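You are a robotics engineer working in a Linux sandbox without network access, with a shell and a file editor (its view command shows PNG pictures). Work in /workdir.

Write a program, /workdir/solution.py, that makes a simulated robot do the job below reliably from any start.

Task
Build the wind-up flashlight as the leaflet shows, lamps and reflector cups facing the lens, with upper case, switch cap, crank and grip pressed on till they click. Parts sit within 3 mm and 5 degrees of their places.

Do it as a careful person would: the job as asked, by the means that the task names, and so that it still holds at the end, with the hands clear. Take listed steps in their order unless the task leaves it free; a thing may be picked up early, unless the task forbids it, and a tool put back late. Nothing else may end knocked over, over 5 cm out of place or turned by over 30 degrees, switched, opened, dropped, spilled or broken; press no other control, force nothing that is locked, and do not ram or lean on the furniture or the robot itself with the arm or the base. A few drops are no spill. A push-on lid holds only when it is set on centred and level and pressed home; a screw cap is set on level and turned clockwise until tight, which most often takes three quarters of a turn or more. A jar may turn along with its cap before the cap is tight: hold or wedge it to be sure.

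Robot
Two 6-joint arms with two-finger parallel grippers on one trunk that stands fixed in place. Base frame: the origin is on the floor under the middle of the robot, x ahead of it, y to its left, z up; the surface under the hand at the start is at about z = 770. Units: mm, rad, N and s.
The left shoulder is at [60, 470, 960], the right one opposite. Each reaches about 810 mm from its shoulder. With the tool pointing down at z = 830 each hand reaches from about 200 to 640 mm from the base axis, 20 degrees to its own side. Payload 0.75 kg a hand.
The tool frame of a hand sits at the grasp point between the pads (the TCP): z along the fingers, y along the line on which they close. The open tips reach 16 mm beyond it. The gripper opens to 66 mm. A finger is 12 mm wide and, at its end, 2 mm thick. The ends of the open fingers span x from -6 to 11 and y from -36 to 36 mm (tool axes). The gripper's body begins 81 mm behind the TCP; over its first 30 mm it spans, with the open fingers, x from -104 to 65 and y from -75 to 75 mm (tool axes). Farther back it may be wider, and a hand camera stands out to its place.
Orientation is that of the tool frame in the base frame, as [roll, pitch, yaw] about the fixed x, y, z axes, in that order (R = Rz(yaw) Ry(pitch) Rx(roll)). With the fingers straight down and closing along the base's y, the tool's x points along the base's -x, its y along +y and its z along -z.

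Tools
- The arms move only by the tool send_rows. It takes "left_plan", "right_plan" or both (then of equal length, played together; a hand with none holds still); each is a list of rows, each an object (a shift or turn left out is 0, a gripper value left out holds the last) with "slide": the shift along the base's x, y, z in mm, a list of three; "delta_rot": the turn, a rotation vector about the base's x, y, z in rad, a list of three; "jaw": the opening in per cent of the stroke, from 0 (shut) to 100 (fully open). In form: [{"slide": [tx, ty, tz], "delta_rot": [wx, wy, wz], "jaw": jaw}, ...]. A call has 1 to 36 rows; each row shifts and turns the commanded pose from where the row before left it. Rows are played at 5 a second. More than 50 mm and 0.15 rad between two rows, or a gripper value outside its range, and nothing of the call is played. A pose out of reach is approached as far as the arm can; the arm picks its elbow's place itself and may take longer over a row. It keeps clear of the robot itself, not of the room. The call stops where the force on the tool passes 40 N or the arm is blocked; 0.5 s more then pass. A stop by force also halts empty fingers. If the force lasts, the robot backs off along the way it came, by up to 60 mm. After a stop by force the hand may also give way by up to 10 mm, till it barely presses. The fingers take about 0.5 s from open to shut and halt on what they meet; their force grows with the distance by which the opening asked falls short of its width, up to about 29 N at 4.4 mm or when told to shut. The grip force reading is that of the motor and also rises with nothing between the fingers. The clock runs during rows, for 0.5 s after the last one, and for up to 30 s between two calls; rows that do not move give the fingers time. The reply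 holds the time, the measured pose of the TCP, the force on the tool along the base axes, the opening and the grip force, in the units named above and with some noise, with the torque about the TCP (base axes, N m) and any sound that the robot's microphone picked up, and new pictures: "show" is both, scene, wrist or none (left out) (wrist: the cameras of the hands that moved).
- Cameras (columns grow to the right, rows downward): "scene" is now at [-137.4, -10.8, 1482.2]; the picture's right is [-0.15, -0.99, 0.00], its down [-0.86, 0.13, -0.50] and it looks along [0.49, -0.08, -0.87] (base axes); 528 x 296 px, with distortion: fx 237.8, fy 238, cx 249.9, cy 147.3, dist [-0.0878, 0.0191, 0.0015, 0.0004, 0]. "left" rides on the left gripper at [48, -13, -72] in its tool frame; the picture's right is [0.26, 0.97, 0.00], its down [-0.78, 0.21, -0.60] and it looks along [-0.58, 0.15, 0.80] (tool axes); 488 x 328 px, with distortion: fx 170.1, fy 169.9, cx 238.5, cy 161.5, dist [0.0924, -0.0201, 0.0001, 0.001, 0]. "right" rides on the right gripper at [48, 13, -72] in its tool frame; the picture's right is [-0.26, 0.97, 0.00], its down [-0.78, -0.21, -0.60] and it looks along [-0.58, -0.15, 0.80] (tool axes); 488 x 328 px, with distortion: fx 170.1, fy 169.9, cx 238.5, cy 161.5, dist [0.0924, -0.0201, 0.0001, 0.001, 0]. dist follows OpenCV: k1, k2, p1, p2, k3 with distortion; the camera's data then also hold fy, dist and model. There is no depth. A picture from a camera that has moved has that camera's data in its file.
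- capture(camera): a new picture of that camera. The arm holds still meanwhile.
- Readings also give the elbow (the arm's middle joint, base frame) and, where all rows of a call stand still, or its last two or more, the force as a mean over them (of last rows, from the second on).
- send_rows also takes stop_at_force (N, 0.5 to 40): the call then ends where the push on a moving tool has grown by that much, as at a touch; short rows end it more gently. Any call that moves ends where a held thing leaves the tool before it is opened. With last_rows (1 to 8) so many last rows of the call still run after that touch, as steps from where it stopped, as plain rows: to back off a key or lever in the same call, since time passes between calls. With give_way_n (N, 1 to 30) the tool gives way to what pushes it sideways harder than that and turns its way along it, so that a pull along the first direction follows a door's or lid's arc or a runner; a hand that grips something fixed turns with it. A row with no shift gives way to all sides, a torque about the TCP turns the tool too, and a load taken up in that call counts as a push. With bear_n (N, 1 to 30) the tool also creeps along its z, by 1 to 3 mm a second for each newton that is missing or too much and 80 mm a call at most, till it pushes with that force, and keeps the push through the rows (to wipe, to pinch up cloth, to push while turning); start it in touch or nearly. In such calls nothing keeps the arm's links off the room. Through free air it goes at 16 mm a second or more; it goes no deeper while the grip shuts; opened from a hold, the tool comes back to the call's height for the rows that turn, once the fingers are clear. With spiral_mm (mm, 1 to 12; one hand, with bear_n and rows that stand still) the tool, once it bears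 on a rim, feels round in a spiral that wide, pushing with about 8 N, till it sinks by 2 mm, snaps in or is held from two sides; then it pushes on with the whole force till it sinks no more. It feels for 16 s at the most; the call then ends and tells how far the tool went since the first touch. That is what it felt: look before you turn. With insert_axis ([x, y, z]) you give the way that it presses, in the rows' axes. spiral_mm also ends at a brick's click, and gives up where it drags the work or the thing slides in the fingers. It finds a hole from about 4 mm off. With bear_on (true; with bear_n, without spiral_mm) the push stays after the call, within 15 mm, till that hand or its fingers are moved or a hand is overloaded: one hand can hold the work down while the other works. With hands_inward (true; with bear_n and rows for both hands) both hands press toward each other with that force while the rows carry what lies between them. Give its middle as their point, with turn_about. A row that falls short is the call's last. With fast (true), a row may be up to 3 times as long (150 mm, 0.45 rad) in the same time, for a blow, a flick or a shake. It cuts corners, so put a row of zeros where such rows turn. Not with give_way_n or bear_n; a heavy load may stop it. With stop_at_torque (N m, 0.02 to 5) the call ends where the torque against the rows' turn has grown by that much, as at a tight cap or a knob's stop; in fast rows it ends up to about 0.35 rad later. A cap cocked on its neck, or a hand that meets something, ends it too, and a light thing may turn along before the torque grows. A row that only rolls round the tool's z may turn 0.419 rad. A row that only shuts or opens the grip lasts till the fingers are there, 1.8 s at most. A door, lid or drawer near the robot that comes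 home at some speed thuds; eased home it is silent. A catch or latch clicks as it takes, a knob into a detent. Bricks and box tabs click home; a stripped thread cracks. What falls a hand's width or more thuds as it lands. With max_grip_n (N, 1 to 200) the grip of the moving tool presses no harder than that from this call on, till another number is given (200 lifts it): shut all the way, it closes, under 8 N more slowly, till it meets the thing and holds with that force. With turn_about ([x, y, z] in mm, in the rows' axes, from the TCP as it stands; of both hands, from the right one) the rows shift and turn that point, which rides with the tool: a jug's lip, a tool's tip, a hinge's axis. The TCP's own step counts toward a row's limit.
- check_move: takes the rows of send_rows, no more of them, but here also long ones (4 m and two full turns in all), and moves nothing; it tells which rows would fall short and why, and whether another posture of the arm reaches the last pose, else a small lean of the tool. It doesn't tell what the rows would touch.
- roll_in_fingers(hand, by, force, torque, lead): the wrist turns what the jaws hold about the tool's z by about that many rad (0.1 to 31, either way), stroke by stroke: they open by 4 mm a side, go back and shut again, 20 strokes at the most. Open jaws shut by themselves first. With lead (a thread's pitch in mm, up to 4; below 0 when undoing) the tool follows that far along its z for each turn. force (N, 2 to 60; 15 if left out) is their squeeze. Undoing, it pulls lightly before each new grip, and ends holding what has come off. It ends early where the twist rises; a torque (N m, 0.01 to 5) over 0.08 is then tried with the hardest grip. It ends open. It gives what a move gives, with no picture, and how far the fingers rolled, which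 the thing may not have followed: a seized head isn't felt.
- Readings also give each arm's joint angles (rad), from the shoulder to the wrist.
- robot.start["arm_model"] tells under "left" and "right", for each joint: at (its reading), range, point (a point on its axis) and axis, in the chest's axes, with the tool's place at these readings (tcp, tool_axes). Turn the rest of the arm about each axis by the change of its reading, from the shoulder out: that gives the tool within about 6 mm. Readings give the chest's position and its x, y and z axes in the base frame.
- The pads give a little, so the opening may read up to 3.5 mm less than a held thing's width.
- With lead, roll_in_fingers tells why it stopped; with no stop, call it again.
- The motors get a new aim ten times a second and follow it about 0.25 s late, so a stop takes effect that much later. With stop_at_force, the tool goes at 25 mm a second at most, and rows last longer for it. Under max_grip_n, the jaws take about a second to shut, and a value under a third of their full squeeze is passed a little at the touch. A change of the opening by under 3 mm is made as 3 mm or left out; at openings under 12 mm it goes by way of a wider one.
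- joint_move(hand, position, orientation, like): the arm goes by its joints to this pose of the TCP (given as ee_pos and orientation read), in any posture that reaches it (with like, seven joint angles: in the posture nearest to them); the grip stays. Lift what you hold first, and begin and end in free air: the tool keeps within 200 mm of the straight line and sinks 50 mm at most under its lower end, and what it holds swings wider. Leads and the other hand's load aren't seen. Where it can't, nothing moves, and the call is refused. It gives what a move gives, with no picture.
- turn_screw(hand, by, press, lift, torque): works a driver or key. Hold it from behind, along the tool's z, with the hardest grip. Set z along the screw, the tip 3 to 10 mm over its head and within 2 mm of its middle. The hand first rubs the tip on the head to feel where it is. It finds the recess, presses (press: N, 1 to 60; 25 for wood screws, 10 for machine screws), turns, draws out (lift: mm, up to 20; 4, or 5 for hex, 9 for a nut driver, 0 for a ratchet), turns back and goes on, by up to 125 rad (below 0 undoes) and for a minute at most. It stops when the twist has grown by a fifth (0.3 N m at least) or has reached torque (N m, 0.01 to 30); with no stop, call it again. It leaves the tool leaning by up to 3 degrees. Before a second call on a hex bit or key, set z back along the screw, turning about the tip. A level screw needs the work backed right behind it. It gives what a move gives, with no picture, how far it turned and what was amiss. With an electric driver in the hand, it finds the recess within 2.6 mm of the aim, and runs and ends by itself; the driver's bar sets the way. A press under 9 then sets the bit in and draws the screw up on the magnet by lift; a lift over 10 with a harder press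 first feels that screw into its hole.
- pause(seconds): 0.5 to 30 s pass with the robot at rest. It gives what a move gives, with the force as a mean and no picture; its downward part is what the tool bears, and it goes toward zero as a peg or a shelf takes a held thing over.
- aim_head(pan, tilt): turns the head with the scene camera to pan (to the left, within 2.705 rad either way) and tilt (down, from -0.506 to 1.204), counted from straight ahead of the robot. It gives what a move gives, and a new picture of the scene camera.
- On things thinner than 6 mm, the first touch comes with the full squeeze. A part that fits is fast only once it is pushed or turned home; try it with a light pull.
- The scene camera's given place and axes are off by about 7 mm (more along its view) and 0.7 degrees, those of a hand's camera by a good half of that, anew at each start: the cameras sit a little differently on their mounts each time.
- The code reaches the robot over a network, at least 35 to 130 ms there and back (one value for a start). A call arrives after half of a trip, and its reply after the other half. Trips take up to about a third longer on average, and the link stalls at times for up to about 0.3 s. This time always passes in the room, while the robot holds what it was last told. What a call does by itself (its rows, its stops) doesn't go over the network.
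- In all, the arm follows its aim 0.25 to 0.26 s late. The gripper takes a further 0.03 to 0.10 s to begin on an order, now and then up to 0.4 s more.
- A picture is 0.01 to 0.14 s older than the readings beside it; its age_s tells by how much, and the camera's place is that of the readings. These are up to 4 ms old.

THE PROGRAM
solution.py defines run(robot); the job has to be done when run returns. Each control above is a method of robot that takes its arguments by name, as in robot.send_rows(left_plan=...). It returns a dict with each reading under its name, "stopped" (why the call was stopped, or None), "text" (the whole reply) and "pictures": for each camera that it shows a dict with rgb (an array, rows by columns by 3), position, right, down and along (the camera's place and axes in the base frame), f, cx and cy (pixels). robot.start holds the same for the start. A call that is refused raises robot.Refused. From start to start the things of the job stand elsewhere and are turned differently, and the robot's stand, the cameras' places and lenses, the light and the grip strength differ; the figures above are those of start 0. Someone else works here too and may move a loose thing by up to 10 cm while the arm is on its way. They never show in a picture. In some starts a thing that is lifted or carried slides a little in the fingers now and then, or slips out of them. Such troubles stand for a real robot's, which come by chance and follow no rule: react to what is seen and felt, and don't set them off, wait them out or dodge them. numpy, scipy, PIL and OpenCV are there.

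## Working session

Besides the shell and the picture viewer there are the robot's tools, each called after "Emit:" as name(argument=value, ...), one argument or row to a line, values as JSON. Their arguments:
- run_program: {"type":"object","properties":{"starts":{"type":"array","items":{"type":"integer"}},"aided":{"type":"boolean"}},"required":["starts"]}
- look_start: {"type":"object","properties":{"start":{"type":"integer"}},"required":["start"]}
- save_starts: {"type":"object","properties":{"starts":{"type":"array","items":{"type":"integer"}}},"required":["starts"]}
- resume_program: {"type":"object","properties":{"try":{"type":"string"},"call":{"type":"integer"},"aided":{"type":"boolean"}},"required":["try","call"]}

Start 0 reads:
time: 0.0
left_ee_pos: [351.0, 304.8, 1035.3]
left_orientation: [3.133, -0.012, 3.14]
left_contact_force: [-0.4, 0.0, -0.2]
left_moment: [0.03, 0.01, 0.02]
left_width: 65.9
left_grasp_force: 0.0
left_joint angles: [0.517, -0.068, 0.0, 1.733, 0.0, 1.492, 0.513]
left_elbow: [94.0, 451.0, 1263.1]
right_ee_pos: [281.4, -61.5, 1066.3]
right_orientation: [-3.128, -0.005, -3.138]
right_contact_force: [0.1, 0.8, 0.3]
right_moment: [-0.03, 0.0, 0.0]
right_width: 65.9
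right_grasp_force: 0.0
right_joint angles: [1.075, 0.403, 0.0, 0.988, -0.002, 1.766, 1.07]
right_elbow: [141.9, -318.2, 1212.2]
chest position: [0.1, 0.2, 959.9]
chest axes: [[1.0, -0.0002, 0.0], [0.0002, 1.0, 0.0], [0.0, 0.0, 1.0]]
head pan, tilt: [-0.154, 1.051]
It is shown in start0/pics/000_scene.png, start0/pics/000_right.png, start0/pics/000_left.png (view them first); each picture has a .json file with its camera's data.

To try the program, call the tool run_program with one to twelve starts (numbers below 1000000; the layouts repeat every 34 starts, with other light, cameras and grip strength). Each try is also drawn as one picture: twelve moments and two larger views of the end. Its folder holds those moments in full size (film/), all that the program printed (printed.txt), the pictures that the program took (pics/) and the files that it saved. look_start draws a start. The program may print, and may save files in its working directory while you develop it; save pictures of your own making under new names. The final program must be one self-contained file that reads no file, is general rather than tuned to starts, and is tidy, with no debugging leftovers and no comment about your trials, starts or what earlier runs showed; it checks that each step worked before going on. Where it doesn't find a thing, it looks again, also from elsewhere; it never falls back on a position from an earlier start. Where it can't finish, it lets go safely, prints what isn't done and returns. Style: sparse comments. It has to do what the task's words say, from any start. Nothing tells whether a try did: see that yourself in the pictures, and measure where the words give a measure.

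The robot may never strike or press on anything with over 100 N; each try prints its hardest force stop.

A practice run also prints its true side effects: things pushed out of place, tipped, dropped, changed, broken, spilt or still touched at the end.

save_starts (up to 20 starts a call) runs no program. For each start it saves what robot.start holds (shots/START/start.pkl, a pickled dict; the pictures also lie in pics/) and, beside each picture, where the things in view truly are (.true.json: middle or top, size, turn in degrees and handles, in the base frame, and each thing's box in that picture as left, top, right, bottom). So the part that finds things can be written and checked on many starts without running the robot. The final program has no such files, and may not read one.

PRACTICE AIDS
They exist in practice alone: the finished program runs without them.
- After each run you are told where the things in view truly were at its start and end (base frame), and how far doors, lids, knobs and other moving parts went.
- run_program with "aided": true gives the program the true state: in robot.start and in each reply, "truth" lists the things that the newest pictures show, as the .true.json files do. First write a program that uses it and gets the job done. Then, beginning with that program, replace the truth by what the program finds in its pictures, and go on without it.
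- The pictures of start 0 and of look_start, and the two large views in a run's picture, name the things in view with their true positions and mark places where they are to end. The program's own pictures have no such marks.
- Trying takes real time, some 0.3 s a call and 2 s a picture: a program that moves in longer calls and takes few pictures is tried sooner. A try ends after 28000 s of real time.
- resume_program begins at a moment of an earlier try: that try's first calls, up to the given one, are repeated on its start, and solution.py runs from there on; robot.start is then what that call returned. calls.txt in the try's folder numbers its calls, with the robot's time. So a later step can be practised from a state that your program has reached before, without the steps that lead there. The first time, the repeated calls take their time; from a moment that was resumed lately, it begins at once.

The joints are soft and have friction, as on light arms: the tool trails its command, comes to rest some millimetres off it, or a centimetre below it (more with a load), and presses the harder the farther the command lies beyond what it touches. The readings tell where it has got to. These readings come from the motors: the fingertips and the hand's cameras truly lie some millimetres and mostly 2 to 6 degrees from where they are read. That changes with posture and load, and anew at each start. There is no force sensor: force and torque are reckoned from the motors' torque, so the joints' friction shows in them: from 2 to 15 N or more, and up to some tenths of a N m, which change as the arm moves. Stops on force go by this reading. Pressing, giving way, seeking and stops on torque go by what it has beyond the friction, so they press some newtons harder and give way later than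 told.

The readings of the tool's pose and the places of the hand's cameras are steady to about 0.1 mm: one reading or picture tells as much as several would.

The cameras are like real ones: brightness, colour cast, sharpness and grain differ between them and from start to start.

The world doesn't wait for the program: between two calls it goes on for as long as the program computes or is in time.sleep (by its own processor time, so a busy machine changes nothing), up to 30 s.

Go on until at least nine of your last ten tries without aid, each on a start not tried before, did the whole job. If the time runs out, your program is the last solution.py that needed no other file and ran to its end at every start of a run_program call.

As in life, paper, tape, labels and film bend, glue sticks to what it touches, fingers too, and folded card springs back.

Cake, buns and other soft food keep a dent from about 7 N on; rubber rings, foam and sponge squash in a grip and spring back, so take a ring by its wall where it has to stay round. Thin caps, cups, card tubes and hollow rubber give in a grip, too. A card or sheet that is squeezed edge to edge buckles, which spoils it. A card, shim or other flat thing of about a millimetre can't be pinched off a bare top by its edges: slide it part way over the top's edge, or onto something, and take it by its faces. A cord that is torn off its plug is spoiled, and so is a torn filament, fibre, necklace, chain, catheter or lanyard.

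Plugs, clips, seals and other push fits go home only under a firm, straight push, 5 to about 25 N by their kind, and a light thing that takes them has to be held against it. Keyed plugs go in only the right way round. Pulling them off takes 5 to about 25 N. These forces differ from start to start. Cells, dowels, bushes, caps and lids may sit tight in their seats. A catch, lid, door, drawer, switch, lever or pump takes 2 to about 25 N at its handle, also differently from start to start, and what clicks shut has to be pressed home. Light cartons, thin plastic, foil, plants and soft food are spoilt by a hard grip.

```bash
cd /workdir; ls -laR . | head -50; cat start0/pics/*.json; nproc; free -g; python3 -c "import cv2, scipy, numpy; print(cv2.__version__, scipy.__version__, numpy.__version__)"
```

```text
.:
total 16
drwxr-xr-x  4 agent agent 4096 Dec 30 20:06 .
drwxr-xr-x 22 root  root  4096 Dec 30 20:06 ..
drwxr-xr-x  2 agent agent 4096 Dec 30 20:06 pics
drwxr-xr-x  3 agent agent 4096 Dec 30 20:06 start0

./pics:
total 8
drwxr-xr-x 2 agent agent 4096 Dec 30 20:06 .
drwxr-xr-x 4 agent agent 4096 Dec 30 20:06 ..

./start0:
total 12
drwxr-xr-x 3 agent agent 4096 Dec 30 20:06 .
drwxr-xr-x 4 agent agent 4096 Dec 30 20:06 ..
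drwxr-xr-x 2 agent agent 4096 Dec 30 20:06 pics

./start0/pics:
total 736
drwxr-xr-x 2 agent agent   4096 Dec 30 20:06 .
drwxr-xr-x 3 agent agent   4096 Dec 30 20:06 ..
-rw-r--r-- 1 agent agent    273 Jan  1  1970 000_left.json
-rw-r--r-- 1 agent agent 250107 Jan  1  1970 000_left.png
-rw-r--r-- 1 agent agent    275 Jan  1  1970 000_right.json
-rw-r--r-- 1 agent agent 235417 Jan  1  1970 000_right.png
-rw-r--r-- 1 agent agent    276 Jan  1  1970 000_scene.json
-rw-r--r-- 1 agent agent 238240 Jan  1  1970 000_scene.png
{"position": [303.8, 290.7, 1108.1], "right": [-0.2541, 0.9671, 0.0093], "down": [0.7826, 0.1999, 0.5896], "along": [0.5683, 0.1572, -0.8077], "f": 170.1, "cx": 238.5, "cy": 161.5, "fy": 169.9, "dist": [0.0924, -0.0201, 0.0001, 0.001, 0], "model": "radial", "age_s": 0.085}{"position": [233.9, -47.4, 1138.8], "right": [0.2522, 0.9675, -0.0156], "down": [0.7788, -0.1933, 0.5967], "along": [0.5743, -0.1627, -0.8023], "f": 170.1, "cx": 238.5, "cy": 161.5, "fy": 169.9, "dist": [0.0924, -0.0201, 0.0001, 0.001, 0], "model": "radial", "age_s": 0.081}{"position": [-137.4, -10.8, 1482.2], "right": [-0.1538, -0.9881, 0.0], "down": [-0.8574, 0.1334, -0.4971], "along": [0.4912, -0.0764, -0.8677], "f": 237.8, "cx": 249.9, "cy": 147.3, "fy": 238.0, "dist": [-0.0878, 0.0191, 0.0015, 0.0004, 0], "model": "radial", "age_s": 0.089}2
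               total        used        free      shared  buff/cache   available
Mem:               3           0           3           0           0           3
Swap:              0           0           0
4.12.0 1.16.1 2.3.5
```

View /workdir/start0/pics/000_scene.png

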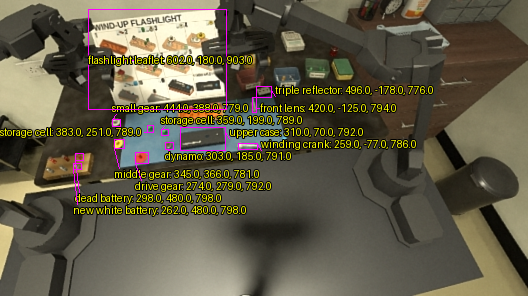

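View /workdir/start0/pics/000_right.png

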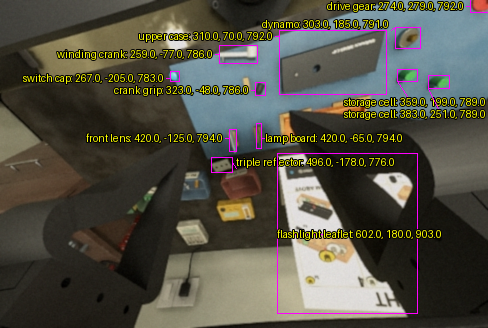

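View /workdir/start0/pics/000_left.png

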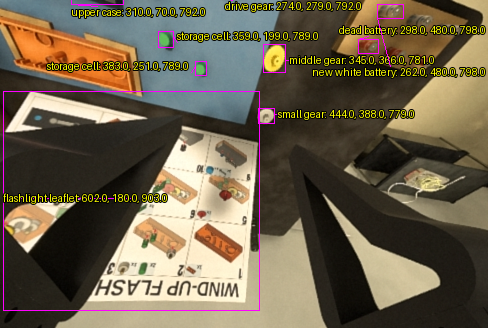

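Emit:
save_starts(
  starts=[0,1,2,3,4,5,6,7,8,9,10,11,12,13,14,15,16,17,18,19],
)

```text
shots/0: start.pkl, pics/000_scene.true.json, pics/000_right.true.json, pics/000_left.true.json
shots/1: start.pkl, pics/000_scene.true.json, pics/000_right.true.json, pics/000_left.true.json
shots/2: start.pkl, pics/000_scene.true.json, pics/000_right.true.json, pics/000_left.true.json
shots/3: start.pkl, pics/000_scene.true.json, pics/000_right.true.json, pics/000_left.true.json
shots/4: start.pkl, pics/000_scene.true.json, pics/000_right.true.json, pics/000_left.true.json
shots/5: start.pkl, pics/000_scene.true.json, pics/000_right.true.json, pics/000_left.true.json
shots/6: start.pkl, pics/000_scene.true.json, pics/000_right.true.json, pics/000_left.true.json
shots/7: start.pkl, pics/000_scene.true.json, pics/000_right.true.json, pics/000_left.true.json
shots/8: start.pkl, pics/000_scene.true.json, pics/000_right.true.json, pics/000_left.true.json
shots/9: start.pkl, pics/000_scene.true.json, pics/000_right.true.json, pics/000_left.true.json
shots/10: start.pkl, pics/000_scene.true.json, pics/000_right.true.json, pics/000_left.true.json
shots/11: start.pkl, pics/000_scene.true.json, pics/000_right.true.json, pics/000_left.true.json
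shots/12: start.pkl, pics/000_scene.true.json, pics/000_right.true.json, pics/000_left.true.json
shots/13: start.pkl, pics/000_scene.true.json, pics/000_right.true.json, pics/000_left.true.json
shots/14: start.pkl, pics/000_scene.true.json, pics/000_right.true.json, pics/000_left.true.json
shots/15: start.pkl, pics/000_scene.true.json, pics/000_right.true.json, pics/000_left.true.json
shots/16: start.pkl, pics/000_scene.true.json, pics/000_right.true.json, pics/000_left.true.json
shots/17: start.pkl, pics/000_scene.true.json, pics/000_right.true.json, pics/000_left.true.json
shots/18: start.pkl, pics/000_scene.true.json, pics/000_right.true.json, pics/000_left.true.json
shots/19: start.pkl, pics/000_scene.true.json, pics/000_right.true.json, pics/000_left.true.json
```

Emit:
look_start(
  start=1,
)

```text
time: 0.0
left_ee_pos: [399.7, 226.9, 1025.8]
left_orientation: [3.133, -0.014, 3.14]
left_contact_force: [-0.7, 0.3, 0.2]
left_moment: [0.0, 0.0, 0.0]
left_width: 66.0
left_grasp_force: 0.0
left_joint angles: [0.621, 0.213, 0.0, 1.408, 0.0, 1.538, 0.618]
left_elbow: [159.0, 398.9, 1240.9]
right_ee_pos: [284.1, -51.9, 1072.1]
right_orientation: [-3.126, -0.009, -3.138]
right_contact_force: [-0.4, -0.1, -0.4]
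right_moment: [-0.02, -0.02, -0.01]
right_width: 66.0
right_grasp_force: 0.0
right_joint angles: [1.079, 0.457, 0.0, 0.883, 0.0, 1.82, 1.073]
right_elbow: [147.9, -306.1, 1202.8]
chest position: [0.1, -0.1, 960.0]
chest axes: [[1.0, 0.0, 0.0], [0.0, 1.0, 0.0], [0.0, 0.0, 1.0]]
head pan, tilt: [0.246, 0.906]
pictures: runs/002_start1/pics/000_scene.png, runs/002_start1/pics/000_right.png, runs/002_start1/pics/000_left.png
```

```bash
cd /workdir; ls -R shots/0 runs; cat shots/0/pics/000_scene.true.json; echo; cat shots/0/pics/000_right.true.json; echo;  cat shots/0/pics/000_left.true.json; python3 -c "
import pickle
d=pickle.load(open('shots/0/start.pkl','rb'))
for k,v in d.items():
    if k=='pictures':
        for c,p in v.items(): print(c,{a:(b if a!='rgb' else b.shape) for a,b in p.items()})
    else: print(k,':',v)
"
```

```text
runs:
002_start1

runs/002_start1:
pics

runs/002_start1/pics:
000_left.json
000_left.png
000_right.json
000_right.png
000_scene.json
000_scene.png

shots/0:
pics
start.pkl

shots/0/pics:
000_left.json
000_left.png
000_left.true.json
000_right.json
000_right.png
000_right.true.json
000_scene.json
000_scene.png
000_scene.true.json
{"time_s": 0.0, "things": [{"name": "dynamo", "centre": [303.0, 185.0, 791.0], "size": [24.0, 24.0, 24.0], "yaw": 111.0, "tilt": 0, "foot_top_z": [779.0, 803.0], "box": [165, 142, 173, 149]}, {"name": "storage cell", "centre": [359.0, 199.0, 789.0], "size": [15.0, 15.0, 21.0], "yaw": 135.0, "tilt": 0, "foot_top_z": [779.0, 800.0], "box": [161, 129, 168, 135]}, {"name": "storage cell", "centre": [383.0, 251.0, 789.0], "size": [15.0, 15.0, 21.0], "yaw": -106.0, "tilt": 0, "foot_top_z": [779.0, 800.0], "box": [147, 125, 153, 132]}, {"name": "small gear", "centre": [444.0, 388.0, 779.0], "size": [31.0, 29.0, 18.0], "yaw":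 -43.0, "tilt": 0, "foot_top_z": [770.0, 788.0], "box": [112, 119, 120, 126]}, {"name": "middle gear", "centre": [345.0, 366.0, 781.0], "size": [35.0, 33.0, 14.0], "yaw": 5.0, "tilt": 16, "foot_top_z": [770.0, 793.0], "box": [114, 139, 124, 148]}, {"name": "drive gear", "centre": [274.0, 279.0, 792.0], "size": [39.0, 37.0, 26.0], "yaw": -115.0, "tilt": 0, "foot_top_z": [779.0, 804.0], "box": [135, 152, 148, 163]}, {"name": "lamp board", "centre": [420.0, -65.0, 794.0], "size": [3.0, 48.0, 31.0], "yaw": -90.0, "tilt": 0, "foot_top_z": [779.0, 810.0]}, {"name": "triple reflector", "centre": [496.0, -178.0, 776.0], "size": [12.0, 48.0, 31.0], "yaw": 14.0, "tilt": 90, "foot_top_z": [770.0, 782.0], "box": [256, 86, 271, 97]}, {"name": "front lens", "centre": [420.0, -125.0, 794.0], "size": [3.0, 48.0, 31.0], "yaw": -90.0, "tilt": 0, "foot_top_z": [779.0, 810.0], "box": [252, 97, 256, 112]}, {"name": "upper case", "centre": [310.0, 70.0, 792.0], "size": [150.0, 56.0, 26.0], "yaw": -90.0, "tilt": 0, "foot_top_z": [779.0, 804.0], "box": [180, 127, 225, 150]}, {"name": "switch cap", "centre": [267.0, -205.0, 783.0], "size": [14.0, 14.0, 9.0], "yaw": -155.0, "tilt": 0, "foot_top_z": [779.0, 788.0]}, {"name": "winding crank", "centre": [259.0, -77.0, 786.0], "size": [67.0, 18.0, 22.0], "yaw": 79.0, "tilt": 90, "foot_top_z": [775.0, 798.0], "box": [238, 143, 257, 149]}, {"name": "crank grip", "centre": [323.0, -48.0, 786.0], "size": [15.0, 15.0, 18.0], "yaw": 54.0, "tilt": 90, "foot_top_z": [779.0, 794.0]}, {"name": "dead battery", "centre": [298.0, 480.0, 798.0], "size": [44.0, 10.0, 10.0], "yaw": 147.0, "tilt": 90, "foot_top_z": [776.0, 820.0], "box": [75, 153, 83, 160]}, {"name": "new white battery", "centre": [262.0, 480.0, 798.0], "size": [44.0, 10.0, 10.0], "yaw": 147.0, "tilt":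 90, "foot_top_z": [776.0, 820.0], "box": [73, 163, 81, 169]}, {"name": "flashlight leaflet", "centre": [602.0, 180.0, 903.0], "size": [420.0, 193.0, 265.0], "yaw": -91.0, "tilt": 0, "foot_top_z": [770.0, 1035.0], "box": [88, 9, 226, 109]}]}
{"time_s": 0.0, "things": [{"name": "dynamo", "centre": [303.0, 185.0, 791.0], "size": [24.0, 24.0, 24.0], "yaw": 111.0, "tilt": 0, "foot_top_z": [779.0, 803.0], "box": [395, 27, 420, 48]}, {"name": "storage cell", "centre": [359.0, 199.0, 789.0], "size": [15.0, 15.0, 21.0], "yaw": 135.0, "tilt": 0, "foot_top_z": [779.0, 800.0], "box": [397, 69, 417, 81]}, {"name": "storage cell", "centre": [383.0, 251.0, 789.0], "size": [15.0, 15.0, 21.0], "yaw": -106.0, "tilt": 0, "foot_top_z": [779.0, 800.0], "box": [428, 75, 449, 88]}, {"name": "small gear", "centre": [444.0, 388.0, 779.0], "size": [31.0, 29.0, 18.0], "yaw": -43.0, "tilt": 0, "foot_top_z": [770.0, 788.0]}, {"name": "middle gear", "centre": [345.0, 366.0, 781.0], "size": [35.0, 33.0, 14.0], "yaw": 5.0, "tilt": 16, "foot_top_z": [770.0, 793.0]}, {"name": "drive gear", "centre": [274.0, 279.0, 792.0], "size": [39.0, 37.0, 26.0], "yaw": -115.0, "tilt": 0, "foot_top_z": [779.0, 804.0], "box": [470, -13, 499, 12]}, {"name": "lamp board", "centre": [420.0, -65.0, 794.0], "size": [3.0, 48.0, 31.0], "yaw": -90.0, "tilt": 0, "foot_top_z": [779.0, 810.0], "box": [256, 123, 261, 148]}, {"name": "triple reflector", "centre": [496.0, -178.0, 776.0], "size": [12.0, 48.0, 31.0], "yaw": 14.0, "tilt": 90, "foot_top_z": [770.0, 782.0], "box": [211, 157, 232, 172]}, {"name": "front lens", "centre": [420.0, -125.0, 794.0], "size": [3.0, 48.0, 31.0], "yaw": -90.0, "tilt": 0, "foot_top_z": [779.0, 810.0], "box": [229, 129, 236, 152]}, {"name": "upper case", "centre": [310.0, 70.0, 792.0], "size": [150.0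, 56.0, 26.0], "yaw": -90.0, "tilt": 0, "foot_top_z": [779.0, 804.0], "box": [279, 30, 386, 94]}, {"name": "switch cap", "centre": [267.0, -205.0, 783.0], "size": [14.0, 14.0, 9.0], "yaw": -155.0, "tilt": 0, "foot_top_z": [779.0, 788.0], "box": [170, 71, 179, 81]}, {"name": "winding crank", "centre": [259.0, -77.0, 786.0], "size": [67.0, 18.0, 22.0], "yaw": 79.0, "tilt": 90, "foot_top_z": [775.0, 798.0], "box": [219, 45, 257, 63]}, {"name": "crank grip", "centre": [323.0, -48.0, 786.0], "size": [15.0, 15.0, 18.0], "yaw": 54.0, "tilt": 90, "foot_top_z": [779.0, 794.0], "box": [255, 82, 265, 95]}, {"name": "dead battery", "centre": [298.0, 480.0, 798.0], "size": [44.0, 10.0, 10.0], "yaw": 147.0, "tilt": 90, "foot_top_z": [776.0, 820.0]}, {"name": "new white battery", "centre": [262.0, 480.0, 798.0], "size": [44.0, 10.0, 10.0], "yaw": 147.0, "tilt": 90, "foot_top_z": [776.0, 820.0]}, {"name": "flashlight leaflet", "centre": [602.0, 180.0, 903.0], "size": [420.0, 193.0, 265.0], "yaw": -91.0, "tilt": 0, "foot_top_z": [770.0, 1035.0], "box": [277, 153, 417, 313]}]}
{"time_s": 0.0, "things": [{"name": "dynamo", "centre": [303.0, 185.0, 791.0], "size": [24.0, 24.0, 24.0], "yaw": 111.0, "tilt": 0, "foot_top_z": [779.0, 803.0]}, {"name": "storage cell", "centre": [359.0, 199.0, 789.0], "size": [15.0, 15.0, 21.0], "yaw": 135.0, "tilt": 0, "foot_top_z": [779.0, 800.0], "box": [158, 31, 173, 47]}, {"name": "storage cell", "centre": [383.0, 251.0, 789.0], "size": [15.0, 15.0, 21.0], "yaw": -106.0, "tilt": 0, "foot_top_z": [779.0, 800.0], "box": [195, 61, 206, 75]}, {"name": "small gear", "centre": [444.0, 388.0, 779.0], "size": [31.0, 29.0, 18.0], "yaw": -43.0, "tilt": 0, "foot_top_z": [770.0, 788.0], "box": [258, 108, 274, 123]}, {"name": "middle gear", "centre": [345.0, 366.0, 781.0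], "size": [35.0, 33.0, 14.0], "yaw": 5.0, "tilt": 16, "foot_top_z": [770.0, 793.0], "box": [263, 44, 285, 72]}, {"name": "drive gear", "centre": [274.0, 279.0, 792.0], "size": [39.0, 37.0, 26.0], "yaw": -115.0, "tilt": 0, "foot_top_z": [779.0, 804.0], "box": [225, -6, 239, -2]}, {"name": "lamp board", "centre": [420.0, -65.0, 794.0], "size": [3.0, 48.0, 31.0], "yaw": -90.0, "tilt": 0, "foot_top_z": [779.0, 810.0]}, {"name": "triple reflector", "centre": [496.0, -178.0, 776.0], "size": [12.0, 48.0, 31.0], "yaw": 14.0, "tilt": 90, "foot_top_z": [770.0, 782.0]}, {"name": "front lens", "centre": [420.0, -125.0, 794.0], "size": [3.0, 48.0, 31.0], "yaw": -90.0, "tilt": 0, "foot_top_z": [779.0, 810.0]}, {"name": "upper case", "centre": [310.0, 70.0, 792.0], "size": [150.0, 56.0, 26.0], "yaw": -90.0, "tilt": 0, "foot_top_z": [779.0, 804.0], "box": [71, -11, 123, 4]}, {"name": "switch cap", "centre": [267.0, -205.0, 783.0], "size": [14.0, 14.0, 9.0], "yaw": -155.0, "tilt": 0, "foot_top_z": [779.0, 788.0]}, {"name": "winding crank", "centre": [259.0, -77.0, 786.0], "size": [67.0, 18.0, 22.0], "yaw": 79.0, "tilt": 90, "foot_top_z": [775.0, 798.0]}, {"name": "crank grip", "centre": [323.0, -48.0, 786.0], "size": [15.0, 15.0, 18.0], "yaw": 54.0, "tilt": 90, "foot_top_z": [779.0, 794.0]}, {"name": "dead battery", "centre": [298.0, 480.0, 798.0], "size": [44.0, 10.0, 10.0], "yaw": 147.0, "tilt": 90, "foot_top_z": [776.0, 820.0], "box": [358, 39, 378, 53]}, {"name": "new white battery", "centre": [262.0, 480.0, 798.0], "size": [44.0, 10.0, 10.0], "yaw": 147.0, "tilt": 90, "foot_top_z": [776.0, 820.0], "box": [377, 4, 403, 18]}, {"name": "flashlight leaflet", "centre": [602.0, 180.0, 903.0], "size": [420.0, 193.0, 265.0], "yaw": -91.0, "tilt": 0, "foot_top_z": [770.0, 1035.0], "box": [3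, 91, 259, 310]}]}stopped : None
text : time: 0.0
left_ee_pos: [351.0, 304.8, 1035.3]
left_orientation: [3.133, -0.012, 3.14]
left_contact_force: [-0.4, 0.0, -0.2]
left_moment: [0.03, 0.01, 0.02]
left_width: 65.9
left_grasp_force: 0.0
left_joint angles: [0.517, -0.068, 0.0, 1.733, 0.0, 1.492, 0.513]
left_elbow: [94.0, 451.0, 1263.1]
right_ee_pos: [281.4, -61.5, 1066.3]
right_orientation: [-3.128, -0.005, -3.138]
right_contact_force: [0.1, 0.8, 0.3]
right_moment: [-0.03, 0.0, 0.0]
right_width: 65.9
right_grasp_force: 0.0
right_joint angles: [1.075, 0.403, 0.0, 0.988, -0.002, 1.766, 1.07]
right_elbow: [141.9, -318.2, 1212.2]
chest position: [0.1, 0.2, 959.9]
chest axes: [[1.0, -0.0002, 0.0], [0.0002, 1.0, 0.0], [0.0, 0.0, 1.0]]
head pan, tilt: [-0.154, 1.051]
time : 0.0
left_ee_pos : [351.0, 304.8, 1035.3]
left_orientation : [3.133, -0.012, 3.14]
left_contact_force : [-0.4, 0.0, -0.2]
left_moment : [0.03, 0.01, 0.02]
left_width : 65.9
left_grasp_force : 0.0
left_joint angles : [0.517, -0.068, 0.0, 1.733, 0.0, 1.492, 0.513]
left_elbow : [94.0, 451.0, 1263.1]
right_ee_pos : [281.4, -61.5, 1066.3]
right_orientation : [-3.128, -0.005, -3.138]
right_contact_force : [0.1, 0.8, 0.3]
right_moment : [-0.03, 0.0, 0.0]
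right_width : 65.9
right_grasp_force : 0.0
right_joint angles : [1.075, 0.403, 0.0, 0.988, -0.002, 1.766, 1.07]
right_elbow : [141.9, -318.2, 1212.2]
chest position : [0.1, 0.2, 959.9]
chest axes : [[1.0, -0.0002, 0.0], [0.0002, 1.0, 0.0], [0.0, 0.0, 1.0]]
head pan, tilt : [-0.154, 1.051]
scene {'position': array([-137.4,  -10.8, 1482.2]), 'right': array([-0.1538, -0.9881,  0.    ]), 'down': array([-0.8574,  0.1334, -0.4971]), 'along': array([ 0.4912, -0.0764, -0.8677]), 'f': 237.8, 'cx': 249.9, 'cy': 147.3, 'fy': 238.0, 'dist': array([-0.0878,  0.0191,  0.0015,  0.0004,  0.    ]), 'model': 'radial', 'age_s': 0.089, 'rgb': (296, 528, 3)}
right {'position': array([ 233.9,  -47.4, 1138.8]), 'right': array([ 0.2522,  0.9675, -0.0156]), 'down': array([ 0.7788, -0.1933,  0.5967]), 'along': array([ 0.5743, -0.1627, -0.8023]), 'f': 170.1, 'cx': 238.5, 'cy': 161.5, 'fy': 169.9, 'dist': array([ 0.0924, -0.0201,  0.0001,  0.001 ,  0.    ]), 'model': 'radial', 'age_s': 0.081, 'rgb': (328, 488, 3)}
left {'position': array([ 303.8,  290.7, 1108.1]), 'right': array([-0.2541,  0.9671,  0.0093]), 'down': array([0.7826, 0.1999, 0.5896]), 'along': array([ 0.5683,  0.1572, -0.8077]), 'f': 170.1, 'cx': 238.5, 'cy': 161.5, 'fy': 169.9, 'dist': array([ 0.0924, -0.0201,  0.0001,  0.001 ,  0.    ]), 'model': 'radial', 'age_s': 0.085, 'rgb': (328, 488, 3)}
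arm_model : {'left': {'at': [0.51592, -0.06842, 0.0, 1.73346, -0.00052, 1.49173, 0.51313], 'range': [[-3.05433, 3.05433], [-1.81514, 1.22173], [0.0, 0.0], [0.03491, 3.10669], [-3.05433, 3.05433], [-1.8326, 2.19911], [-3.05433, 3.05433]], 'point': [[60.0, 470.0, -48.1], [60.0, 470.0, 0.0], [60.0, 470.0, 0.0], [93.9, 450.8, 303.4], [267.0, 352.6, 284.5], [353.6, 303.4, 275.1], [352.3, 304.3, 170.4]], 'axis': [[0.0, 0.0, -1.0], [0.4934, 0.8698, 0.0], [0.0, 0.0, 0.0], [0.4934, 0.8698, 0.0], [-0.8659, 0.4912, 0.0942], [0.4934, 0.8698, 0.0006], [0.013, -0.0081, 0.9999]], 'slides': [False, False, False, False, False, False, False], 'tcp': [351.1, 305.0, 75.4], 'tool_axes': [[-0.9999, 0.0022, 0.0122], [0.0023, 1.0, 0.008], [-0.0122, 0.0081, -0.9999]]}, 'right': {'at': [1.07495, 0.40369, 0.0, 0.98751, -0.00105, 1.76575, 1.07041], 'range': [[-3.05433, 3.05433], [-1.81514, 1.22173], [0.0, 0.0], [0.03491, 3.10669], [-3.05433, 3.05433], [-1.8326, 2.19911], [-3.05433, 3.05433]], 'point': [[60.0, -470.0, -48.0], [60.0, -470.0, 0.0], [60.0, -470.0, 0.0], [142.1, -318.2, 252.5], [235.7, -145.1, 288.2], [282.5, -58.5, 306.1], [281.9, -60.0, 201.4]], 'axis': [[0.0, 0.0, 1.0], [-0.8796, 0.4757, 0.0], [0.0, 0.0, 0.0], [-0.8796, 0.4757, 0.0], [0.4681, 0.8654, 0.1787], [-0.8795, 0.4759, -0.001], [-0.0064, -0.014, -0.9999]], 'slides': [False, False, False, False, False, False, False], 'tcp': [281.3, -61.3, 106.4], 'tool_axes': [[-1.0, -0.0036, 0.0057], [-0.0037, 0.9999, -0.0139], [-0.0056, -0.014, -0.9999]]}}
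```

View /workdir/runs/002_start1/pics/000_scene.png

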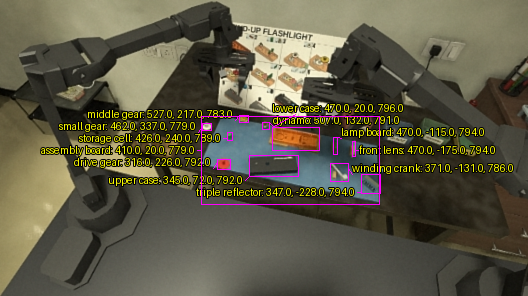

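Emit:
save_starts(
  starts=[20,21,22,23,24,25,26,27,28,29,30,31,32,33,34,35,36,37,68,69],
)

```text
shots/20: start.pkl, pics/000_scene.true.json, pics/000_right.true.json, pics/000_left.true.json
shots/21: start.pkl, pics/000_scene.true.json, pics/000_right.true.json, pics/000_left.true.json
shots/22: start.pkl, pics/000_scene.true.json, pics/000_right.true.json, pics/000_left.true.json
shots/23: start.pkl, pics/000_scene.true.json, pics/000_right.true.json, pics/000_left.true.json
shots/24: start.pkl, pics/000_scene.true.json, pics/000_right.true.json, pics/000_left.true.json
shots/25: start.pkl, pics/000_scene.true.json, pics/000_right.true.json, pics/000_left.true.json
shots/26: start.pkl, pics/000_scene.true.json, pics/000_right.true.json, pics/000_left.true.json
shots/27: start.pkl, pics/000_scene.true.json, pics/000_right.true.json, pics/000_left.true.json
shots/28: start.pkl, pics/000_scene.true.json, pics/000_right.true.json, pics/000_left.true.json
shots/29: start.pkl, pics/000_scene.true.json, pics/000_right.true.json, pics/000_left.true.json
shots/30: start.pkl, pics/000_scene.true.json, pics/000_right.true.json, pics/000_left.true.json
shots/31: start.pkl, pics/000_scene.true.json, pics/000_right.true.json, pics/000_left.true.json
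shots/32: start.pkl, pics/000_scene.true.json, pics/000_right.true.json, pics/000_left.true.json
shots/33: start.pkl, pics/000_scene.true.json, pics/000_right.true.json, pics/000_left.true.json
shots/34: start.pkl, pics/000_scene.true.json, pics/000_right.true.json, pics/000_left.true.json
shots/35: start.pkl, pics/000_scene.true.json, pics/000_right.true.json, pics/000_left.true.json
shots/36: start.pkl, pics/000_scene.true.json, pics/000_right.true.json, pics/000_left.true.json
shots/37: start.pkl, pics/000_scene.true.json, pics/000_right.true.json, pics/000_left.true.json
shots/68: start.pkl, pics/000_scene.true.json, pics/000_right.true.json, pics/000_left.true.json
shots/69: start.pkl, pics/000_scene.true.json, pics/000_right.true.json, pics/000_left.true.json
```

```bash
cd /workdir; cat > tab.py <<'E'
import json,glob,sys,collections
T=collections.defaultdict(list)
for s in sorted(int(x.split('/')[1]) for x in glob.glob('shots/*')):
    seen={}
    for c in ['scene','right','left']:
        for t in json.load(open(f'shots/{s}/pics/000_{c}.true.json'))['things']:
            seen[(t['name'],tuple(t.get('centre',t.get('top',[0]))))]=t
    for k,t in seen.items():
        T[t['name']].append((s,{a:b for a,b in t.items() if a not in('name','box')}))
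for n,l in T.items():
    if len(sys.argv)>1 and n not in sys.argv[1:]: continue
    print('==',n,len(l))
    if len(sys.argv)>1:
        for s,t in l: print(s,*t.values())
    else: print(l[0])
E
python3 tab.py; python3 tab.py "lower case" "assembly board" "upper case"
```

```text
== dynamo 40
(0, {'centre': [303.0, 185.0, 791.0], 'size': [24.0, 24.0, 24.0], 'yaw': 111.0, 'tilt': 0, 'foot_top_z': [779.0, 803.0]})
== storage cell 79
(0, {'centre': [359.0, 199.0, 789.0], 'size': [15.0, 15.0, 21.0], 'yaw': 135.0, 'tilt': 0, 'foot_top_z': [779.0, 800.0]})
== small gear 40
(0, {'centre': [444.0, 388.0, 779.0], 'size': [31.0, 29.0, 18.0], 'yaw': -43.0, 'tilt': 0, 'foot_top_z': [770.0, 788.0]})
== middle gear 39
(0, {'centre': [345.0, 366.0, 781.0], 'size': [35.0, 33.0, 14.0], 'yaw': 5.0, 'tilt': 16, 'foot_top_z': [770.0, 793.0]})
== drive gear 40
(0, {'centre': [274.0, 279.0, 792.0], 'size': [39.0, 37.0, 26.0], 'yaw': -115.0, 'tilt': 0, 'foot_top_z': [779.0, 804.0]})
== lamp board 39
(0, {'centre': [420.0, -65.0, 794.0], 'size': [3.0, 48.0, 31.0], 'yaw': -90.0, 'tilt': 0, 'foot_top_z': [779.0, 810.0]})
== triple reflector 40
(0, {'centre': [496.0, -178.0, 776.0], 'size': [12.0, 48.0, 31.0], 'yaw': 14.0, 'tilt': 90, 'foot_top_z': [770.0, 782.0]})
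== front lens 39
(0, {'centre': [420.0, -125.0, 794.0], 'size': [3.0, 48.0, 31.0], 'yaw': -90.0, 'tilt': 0, 'foot_top_z': [779.0, 810.0]})
== upper case 40
(0, {'centre': [310.0, 70.0, 792.0], 'size': [150.0, 56.0, 26.0], 'yaw': -90.0, 'tilt': 0, 'foot_top_z': [779.0, 804.0]})
== switch cap 37
(0, {'centre': [267.0, -205.0, 783.0], 'size': [14.0, 14.0, 9.0], 'yaw': -155.0, 'tilt': 0, 'foot_top_z': [779.0, 788.0]})
== winding crank 40
(0, {'centre': [259.0, -77.0, 786.0], 'size': [67.0, 18.0, 22.0], 'yaw': 79.0, 'tilt': 90, 'foot_top_z': [775.0, 798.0]})
== crank grip 40
(0, {'centre': [323.0, -48.0, 786.0], 'size': [15.0, 15.0, 18.0], 'yaw': 54.0, 'tilt': 90, 'foot_top_z': [779.0, 794.0]})
== dead battery 20
(0, {'centre': [298.0, 480.0, 798.0], 'size': [44.0, 10.0, 10.0], 'yaw': 147.0, 'tilt': 90, 'foot_top_z': [776.0, 820.0]})
== new white battery 18
(0, {'centre': [262.0, 480.0, 798.0], 'size': [44.0, 10.0, 10.0], 'yaw': 147.0, 'tilt': 90, 'foot_top_z': [776.0, 820.0]})
== flashlight leaflet 7
(0, {'centre': [602.0, 180.0, 903.0], 'size': [420.0, 193.0, 265.0], 'yaw': -91.0, 'tilt': 0, 'foot_top_z': [770.0, 1035.0]})
== lower case 33
(1, {'centre': [470.0, 20.0, 796.0], 'size': [150.0, 56.0, 34.0], 'yaw': -90.0, 'tilt': 0, 'foot_top_z': [779.0, 813.0]})
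== assembly board 38
(1, {'centre': [410.0, 20.0, 779.0], 'size': [560.0, 220.0, 18.0], 'yaw': -90.0, 'tilt': 0, 'foot_top_z': [770.0, 788.0]})
== flat battery box 9
(5, {'centre': [558.0, -235.0, 791.0], 'size': [95.0, 75.0, 42.0], 'yaw': -81.0, 'tilt': 0, 'foot_top_z': [770.0, 812.0]})
== battery stand 1
(7, {'centre': [430.0, 475.0, 781.0], 'size': [150.0, 68.0, 22.0], 'yaw': -90.0, 'tilt': 0, 'foot_top_z': [770.0, 792.0]})
== test battery box 1
(21, {'centre': [542.0, -430.0, 791.0], 'size': [95.0, 75.0, 42.0], 'yaw': -95.0, 'tilt': 0, 'foot_top_z': [770.0, 812.0]})
== upper case 40
0 [310.0, 70.0, 792.0] [150.0, 56.0, 26.0] -90.0 0 [779.0, 804.0]
1 [345.0, 72.0, 792.0] [150.0, 56.0, 26.0] 108.0 0 [779.0, 804.0]
2 [410.0, 20.0, 792.0] [150.0, 56.0, 26.0] -90.0 0 [779.0, 804.0]
3 [360.0, 70.0, 792.0] [150.0, 56.0, 26.0] -90.0 0 [779.0, 804.0]
4 [310.0, 20.0, 792.0] [150.0, 56.0, 26.0] -90.0 0 [779.0, 804.0]
5 [310.0, -30.0, 792.0] [150.0, 56.0, 26.0] -90.0 0 [779.0, 804.0]
6 [360.0, -80.0, 792.0] [150.0, 56.0, 26.0] -90.0 0 [779.0, 804.0]
7 [460.0, 20.0, 792.0] [150.0, 56.0, 26.0] -90.0 0 [779.0, 804.0]
8 [460.0, 20.0, 792.0] [150.0, 56.0, 26.0] -90.0 0 [779.0, 804.0]
9 [360.0, 120.0, 792.0] [150.0, 56.0, 26.0] -90.0 0 [779.0, 804.0]
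10 [410.0, -30.0, 792.0] [150.0, 56.0, 26.0] -90.0 0 [779.0, 804.0]
11 [308.0, -33.0, 791.0] [150.0, 56.0, 26.0] -90.0 11 [770.0, 811.0]
12 [451.0, -145.0, 792.0] [150.0, 56.0, 26.0] -48.0 0 [779.0, 804.0]
13 [346.0, 40.0, 792.0] [150.0, 56.0, 26.0] 93.0 0 [779.0, 804.0]
14 [410.0, -30.0, 792.0] [150.0, 56.0, 26.0] -90.0 0 [779.0, 804.0]
15 [390.0, 130.0, 792.0] [150.0, 56.0, 26.0] -104.0 0 [779.0, 804.0]
16 [360.0, -30.0, 792.0] [150.0, 56.0, 26.0] -90.0 0 [779.0, 804.0]
17 [335.0, 88.0, 792.0] [150.0, 56.0, 26.0] 88.0 0 [779.0, 804.0]
18 [360.0, -30.0, 792.0] [150.0, 56.0, 26.0] -90.0 0 [779.0, 804.0]
19 [360.0, 70.0, 792.0] [150.0, 56.0, 26.0] -90.0 0 [779.0, 804.0]
20 [362.0, -104.0, 792.0] [150.0, 56.0, 26.0] -90.0 0 [779.0, 804.0]
21 [307.0, -60.0, 792.0] [150.0, 56.0, 26.0] -119.0 0 [779.0, 804.0]
22 [360.0, -30.0, 792.0] [150.0, 56.0, 26.0] -90.0 0 [779.0, 804.0]
23 [296.0, 21.0, 792.0] [150.0, 56.0, 26.0] -71.0 0 [779.0, 804.0]
24 [310.0, 20.0, 792.0] [150.0, 56.0, 26.0] -90.0 0 [779.0, 804.0]
25 [382.0, 13.0, 792.0] [150.0, 56.0, 26.0] -97.0 0 [779.0, 804.0]
26 [310.0, -30.0, 792.0] [150.0, 56.0, 26.0] -90.0 0 [779.0, 804.0]
27 [310.0, -30.0, 792.0] [150.0, 56.0, 26.0] -90.0 0 [779.0, 804.0]
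28 [410.0, -30.0, 792.0] [150.0, 56.0, 26.0] -90.0 0 [779.0, 804.0]
29 [439.0, 118.0, 792.0] [150.0, 56.0, 26.0] 78.0 0 [779.0, 804.0]
30 [310.0, 70.0, 792.0] [150.0, 56.0, 26.0] -90.0 0 [779.0, 804.0]
31 [310.0, 70.0, 792.0] [150.0, 56.0, 26.0] -90.0 0 [779.0, 804.0]
32 [404.0, -64.0, 792.0] [150.0, 56.0, 26.0] 93.0 0 [779.0, 804.0]
33 [310.0, 70.0, 792.0] [150.0, 56.0, 26.0] -90.0 0 [779.0, 804.0]
34 [310.0, 70.0, 792.0] [150.0, 56.0, 26.0] -90.0 0 [779.0, 804.0]
35 [345.0, 72.0, 792.0] [150.0, 56.0, 26.0] 108.0 0 [779.0, 804.0]
36 [410.0, 20.0, 792.0] [150.0, 56.0, 26.0] -90.0 0 [779.0, 804.0]
37 [360.0, 70.0, 792.0] [150.0, 56.0, 26.0] -90.0 0 [779.0, 804.0]
68 [310.0, 70.0, 792.0] [150.0, 56.0, 26.0] -90.0 0 [779.0, 804.0]
69 [345.0, 72.0, 792.0] [150.0, 56.0, 26.0] 108.0 0 [779.0, 804.0]
== lower case 33
1 [470.0, 20.0, 796.0] [150.0, 56.0, 34.0] -90.0 0 [779.0, 813.0]
2 [520.0, 20.0, 796.0] [150.0, 56.0, 34.0] -90.0 0 [779.0, 813.0]
3 [470.0, 70.0, 796.0] [150.0, 56.0, 34.0] -90.0 0 [779.0, 813.0]
4 [420.0, 20.0, 796.0] [150.0, 56.0, 34.0] -90.0 0 [779.0, 813.0]
5 [420.0, -30.0, 796.0] [150.0, 56.0, 34.0] -90.0 0 [779.0, 813.0]
7 [570.0, 20.0, 796.0] [150.0, 56.0, 34.0] -90.0 0 [779.0, 813.0]
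10 [520.0, -30.0, 796.0] [150.0, 56.0, 34.0] -90.0 0 [779.0, 813.0]
11 [470.0, -30.0, 796.0] [150.0, 56.0, 34.0] -90.0 0 [779.0, 813.0]
12 [570.0, -80.0, 796.0] [150.0, 56.0, 34.0] -90.0 0 [779.0, 813.0]
14 [520.0, -30.0, 796.0] [150.0, 56.0, 34.0] -90.0 0 [779.0, 813.0]
15 [520.0, 70.0, 796.0] [150.0, 56.0, 34.0] -90.0 0 [779.0, 813.0]
16 [470.0, -30.0, 796.0] [150.0, 56.0, 34.0] -90.0 0 [779.0, 813.0]
17 [470.0, 70.0, 796.0] [150.0, 56.0, 34.0] -90.0 0 [779.0, 813.0]
18 [470.0, -30.0, 796.0] [150.0, 56.0, 34.0] -90.0 0 [779.0, 813.0]
19 [470.0, 70.0, 796.0] [150.0, 56.0, 34.0] -90.0 0 [779.0, 813.0]
20 [470.0, -80.0, 796.0] [150.0, 56.0, 34.0] -90.0 0 [779.0, 813.0]
21 [420.0, -80.0, 796.0] [150.0, 56.0, 34.0] -90.0 0 [779.0, 813.0]
22 [470.0, -30.0, 796.0] [150.0, 56.0, 34.0] -90.0 0 [779.0, 813.0]
23 [420.0, 20.0, 796.0] [150.0, 56.0, 34.0] -90.0 0 [779.0, 813.0]
24 [420.0, 20.0, 796.0] [150.0, 56.0, 34.0] -90.0 0 [779.0, 813.0]
26 [420.0, -30.0, 796.0] [150.0, 56.0, 34.0] -90.0 0 [779.0, 813.0]
27 [420.0, -30.0, 796.0] [150.0, 56.0, 34.0] -90.0 0 [779.0, 813.0]
28 [520.0, -30.0, 796.0] [150.0, 56.0, 34.0] -90.0 0 [779.0, 813.0]
30 [420.0, 70.0, 796.0] [150.0, 56.0, 34.0] -90.0 0 [779.0, 813.0]
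31 [420.0, 70.0, 796.0] [150.0, 56.0, 34.0] -90.0 0 [779.0, 813.0]
32 [520.0, -30.0, 796.0] [150.0, 56.0, 34.0] -90.0 0 [779.0, 813.0]
33 [420.0, 70.0, 796.0] [150.0, 56.0, 34.0] -90.0 0 [779.0, 813.0]
34 [420.0, 70.0, 796.0] [150.0, 56.0, 34.0] -90.0 0 [779.0, 813.0]
35 [470.0, 20.0, 796.0] [150.0, 56.0, 34.0] -90.0 0 [779.0, 813.0]
36 [520.0, 20.0, 796.0] [150.0, 56.0, 34.0] -90.0 0 [779.0, 813.0]
37 [470.0, 70.0, 796.0] [150.0, 56.0, 34.0] -90.0 0 [779.0, 813.0]
68 [420.0, 70.0, 796.0] [150.0, 56.0, 34.0] -90.0 0 [779.0, 813.0]
69 [470.0, 20.0, 796.0] [150.0, 56.0, 34.0] -90.0 0 [779.0, 813.0]
== assembly board 38
1 [410.0, 20.0, 779.0] [560.0, 220.0, 18.0] -90.0 0 [770.0, 788.0]
2 [460.0, 20.0, 779.0] [560.0, 220.0, 18.0] -90.0 0 [770.0, 788.0]
3 [410.0, 70.0, 779.0] [560.0, 220.0, 18.0] -90.0 0 [770.0, 788.0]
4 [360.0, 20.0, 779.0] [560.0, 220.0, 18.0] -90.0 0 [770.0, 788.0]
5 [360.0, -30.0, 779.0] [560.0, 220.0, 18.0] -90.0 0 [770.0, 788.0]
6 [410.0, -80.0, 779.0] [560.0, 220.0, 18.0] -90.0 0 [770.0, 788.0]
7 [510.0, 20.0, 779.0] [560.0, 220.0, 18.0] -90.0 0 [770.0, 788.0]
8 [510.0, 20.0, 779.0] [560.0, 220.0, 18.0] -90.0 0 [770.0, 788.0]
10 [460.0, -30.0, 779.0] [560.0, 220.0, 18.0] -90.0 0 [770.0, 788.0]
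11 [410.0, -30.0, 779.0] [560.0, 220.0, 18.0] -90.0 0 [770.0, 788.0]
12 [510.0, -80.0, 779.0] [560.0, 220.0, 18.0] -90.0 0 [770.0, 788.0]
13 [410.0, 70.0, 779.0] [560.0, 220.0, 18.0] -90.0 0 [770.0, 788.0]
14 [460.0, -30.0, 779.0] [560.0, 220.0, 18.0] -90.0 0 [770.0, 788.0]
15 [460.0, 70.0, 779.0] [560.0, 220.0, 18.0] -90.0 0 [770.0, 788.0]
16 [410.0, -30.0, 779.0] [560.0, 220.0, 18.0] -90.0 0 [770.0, 788.0]
17 [410.0, 70.0, 779.0] [560.0, 220.0, 18.0] -90.0 0 [770.0, 788.0]
18 [410.0, -30.0, 779.0] [560.0, 220.0, 18.0] -90.0 0 [770.0, 788.0]
19 [410.0, 70.0, 779.0] [560.0, 220.0, 18.0] -90.0 0 [770.0, 788.0]
20 [410.0, -80.0, 779.0] [560.0, 220.0, 18.0] -90.0 0 [770.0, 788.0]
21 [360.0, -80.0, 779.0] [560.0, 220.0, 18.0] -90.0 0 [770.0, 788.0]
22 [410.0, -30.0, 779.0] [560.0, 220.0, 18.0] -90.0 0 [770.0, 788.0]
23 [360.0, 20.0, 779.0] [560.0, 220.0, 18.0] -90.0 0 [770.0, 788.0]
24 [360.0, 20.0, 779.0] [560.0, 220.0, 18.0] -90.0 0 [770.0, 788.0]
25 [410.0, -80.0, 779.0] [560.0, 220.0, 18.0] -90.0 0 [770.0, 788.0]
26 [360.0, -30.0, 779.0] [560.0, 220.0, 18.0] -90.0 0 [770.0, 788.0]
27 [360.0, -30.0, 779.0] [560.0, 220.0, 18.0] -90.0 0 [770.0, 788.0]
28 [460.0, -30.0, 779.0] [560.0, 220.0, 18.0] -90.0 0 [770.0, 788.0]
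29 [510.0, 70.0, 779.0] [560.0, 220.0, 18.0] -90.0 0 [770.0, 788.0]
30 [360.0, 70.0, 779.0] [560.0, 220.0, 18.0] -90.0 0 [770.0, 788.0]
31 [360.0, 70.0, 779.0] [560.0, 220.0, 18.0] -90.0 0 [770.0, 788.0]
32 [460.0, -30.0, 779.0] [560.0, 220.0, 18.0] -90.0 0 [770.0, 788.0]
33 [360.0, 70.0, 779.0] [560.0, 220.0, 18.0] -90.0 0 [770.0, 788.0]
34 [360.0, 70.0, 779.0] [560.0, 220.0, 18.0] -90.0 0 [770.0, 788.0]
35 [410.0, 20.0, 779.0] [560.0, 220.0, 18.0] -90.0 0 [770.0, 788.0]
36 [460.0, 20.0, 779.0] [560.0, 220.0, 18.0] -90.0 0 [770.0, 788.0]
37 [410.0, 70.0, 779.0] [560.0, 220.0, 18.0] -90.0 0 [770.0, 788.0]
68 [360.0, 70.0, 779.0] [560.0, 220.0, 18.0] -90.0 0 [770.0, 788.0]
69 [410.0, 20.0, 779.0] [560.0, 220.0, 18.0] -90.0 0 [770.0, 788.0]
```

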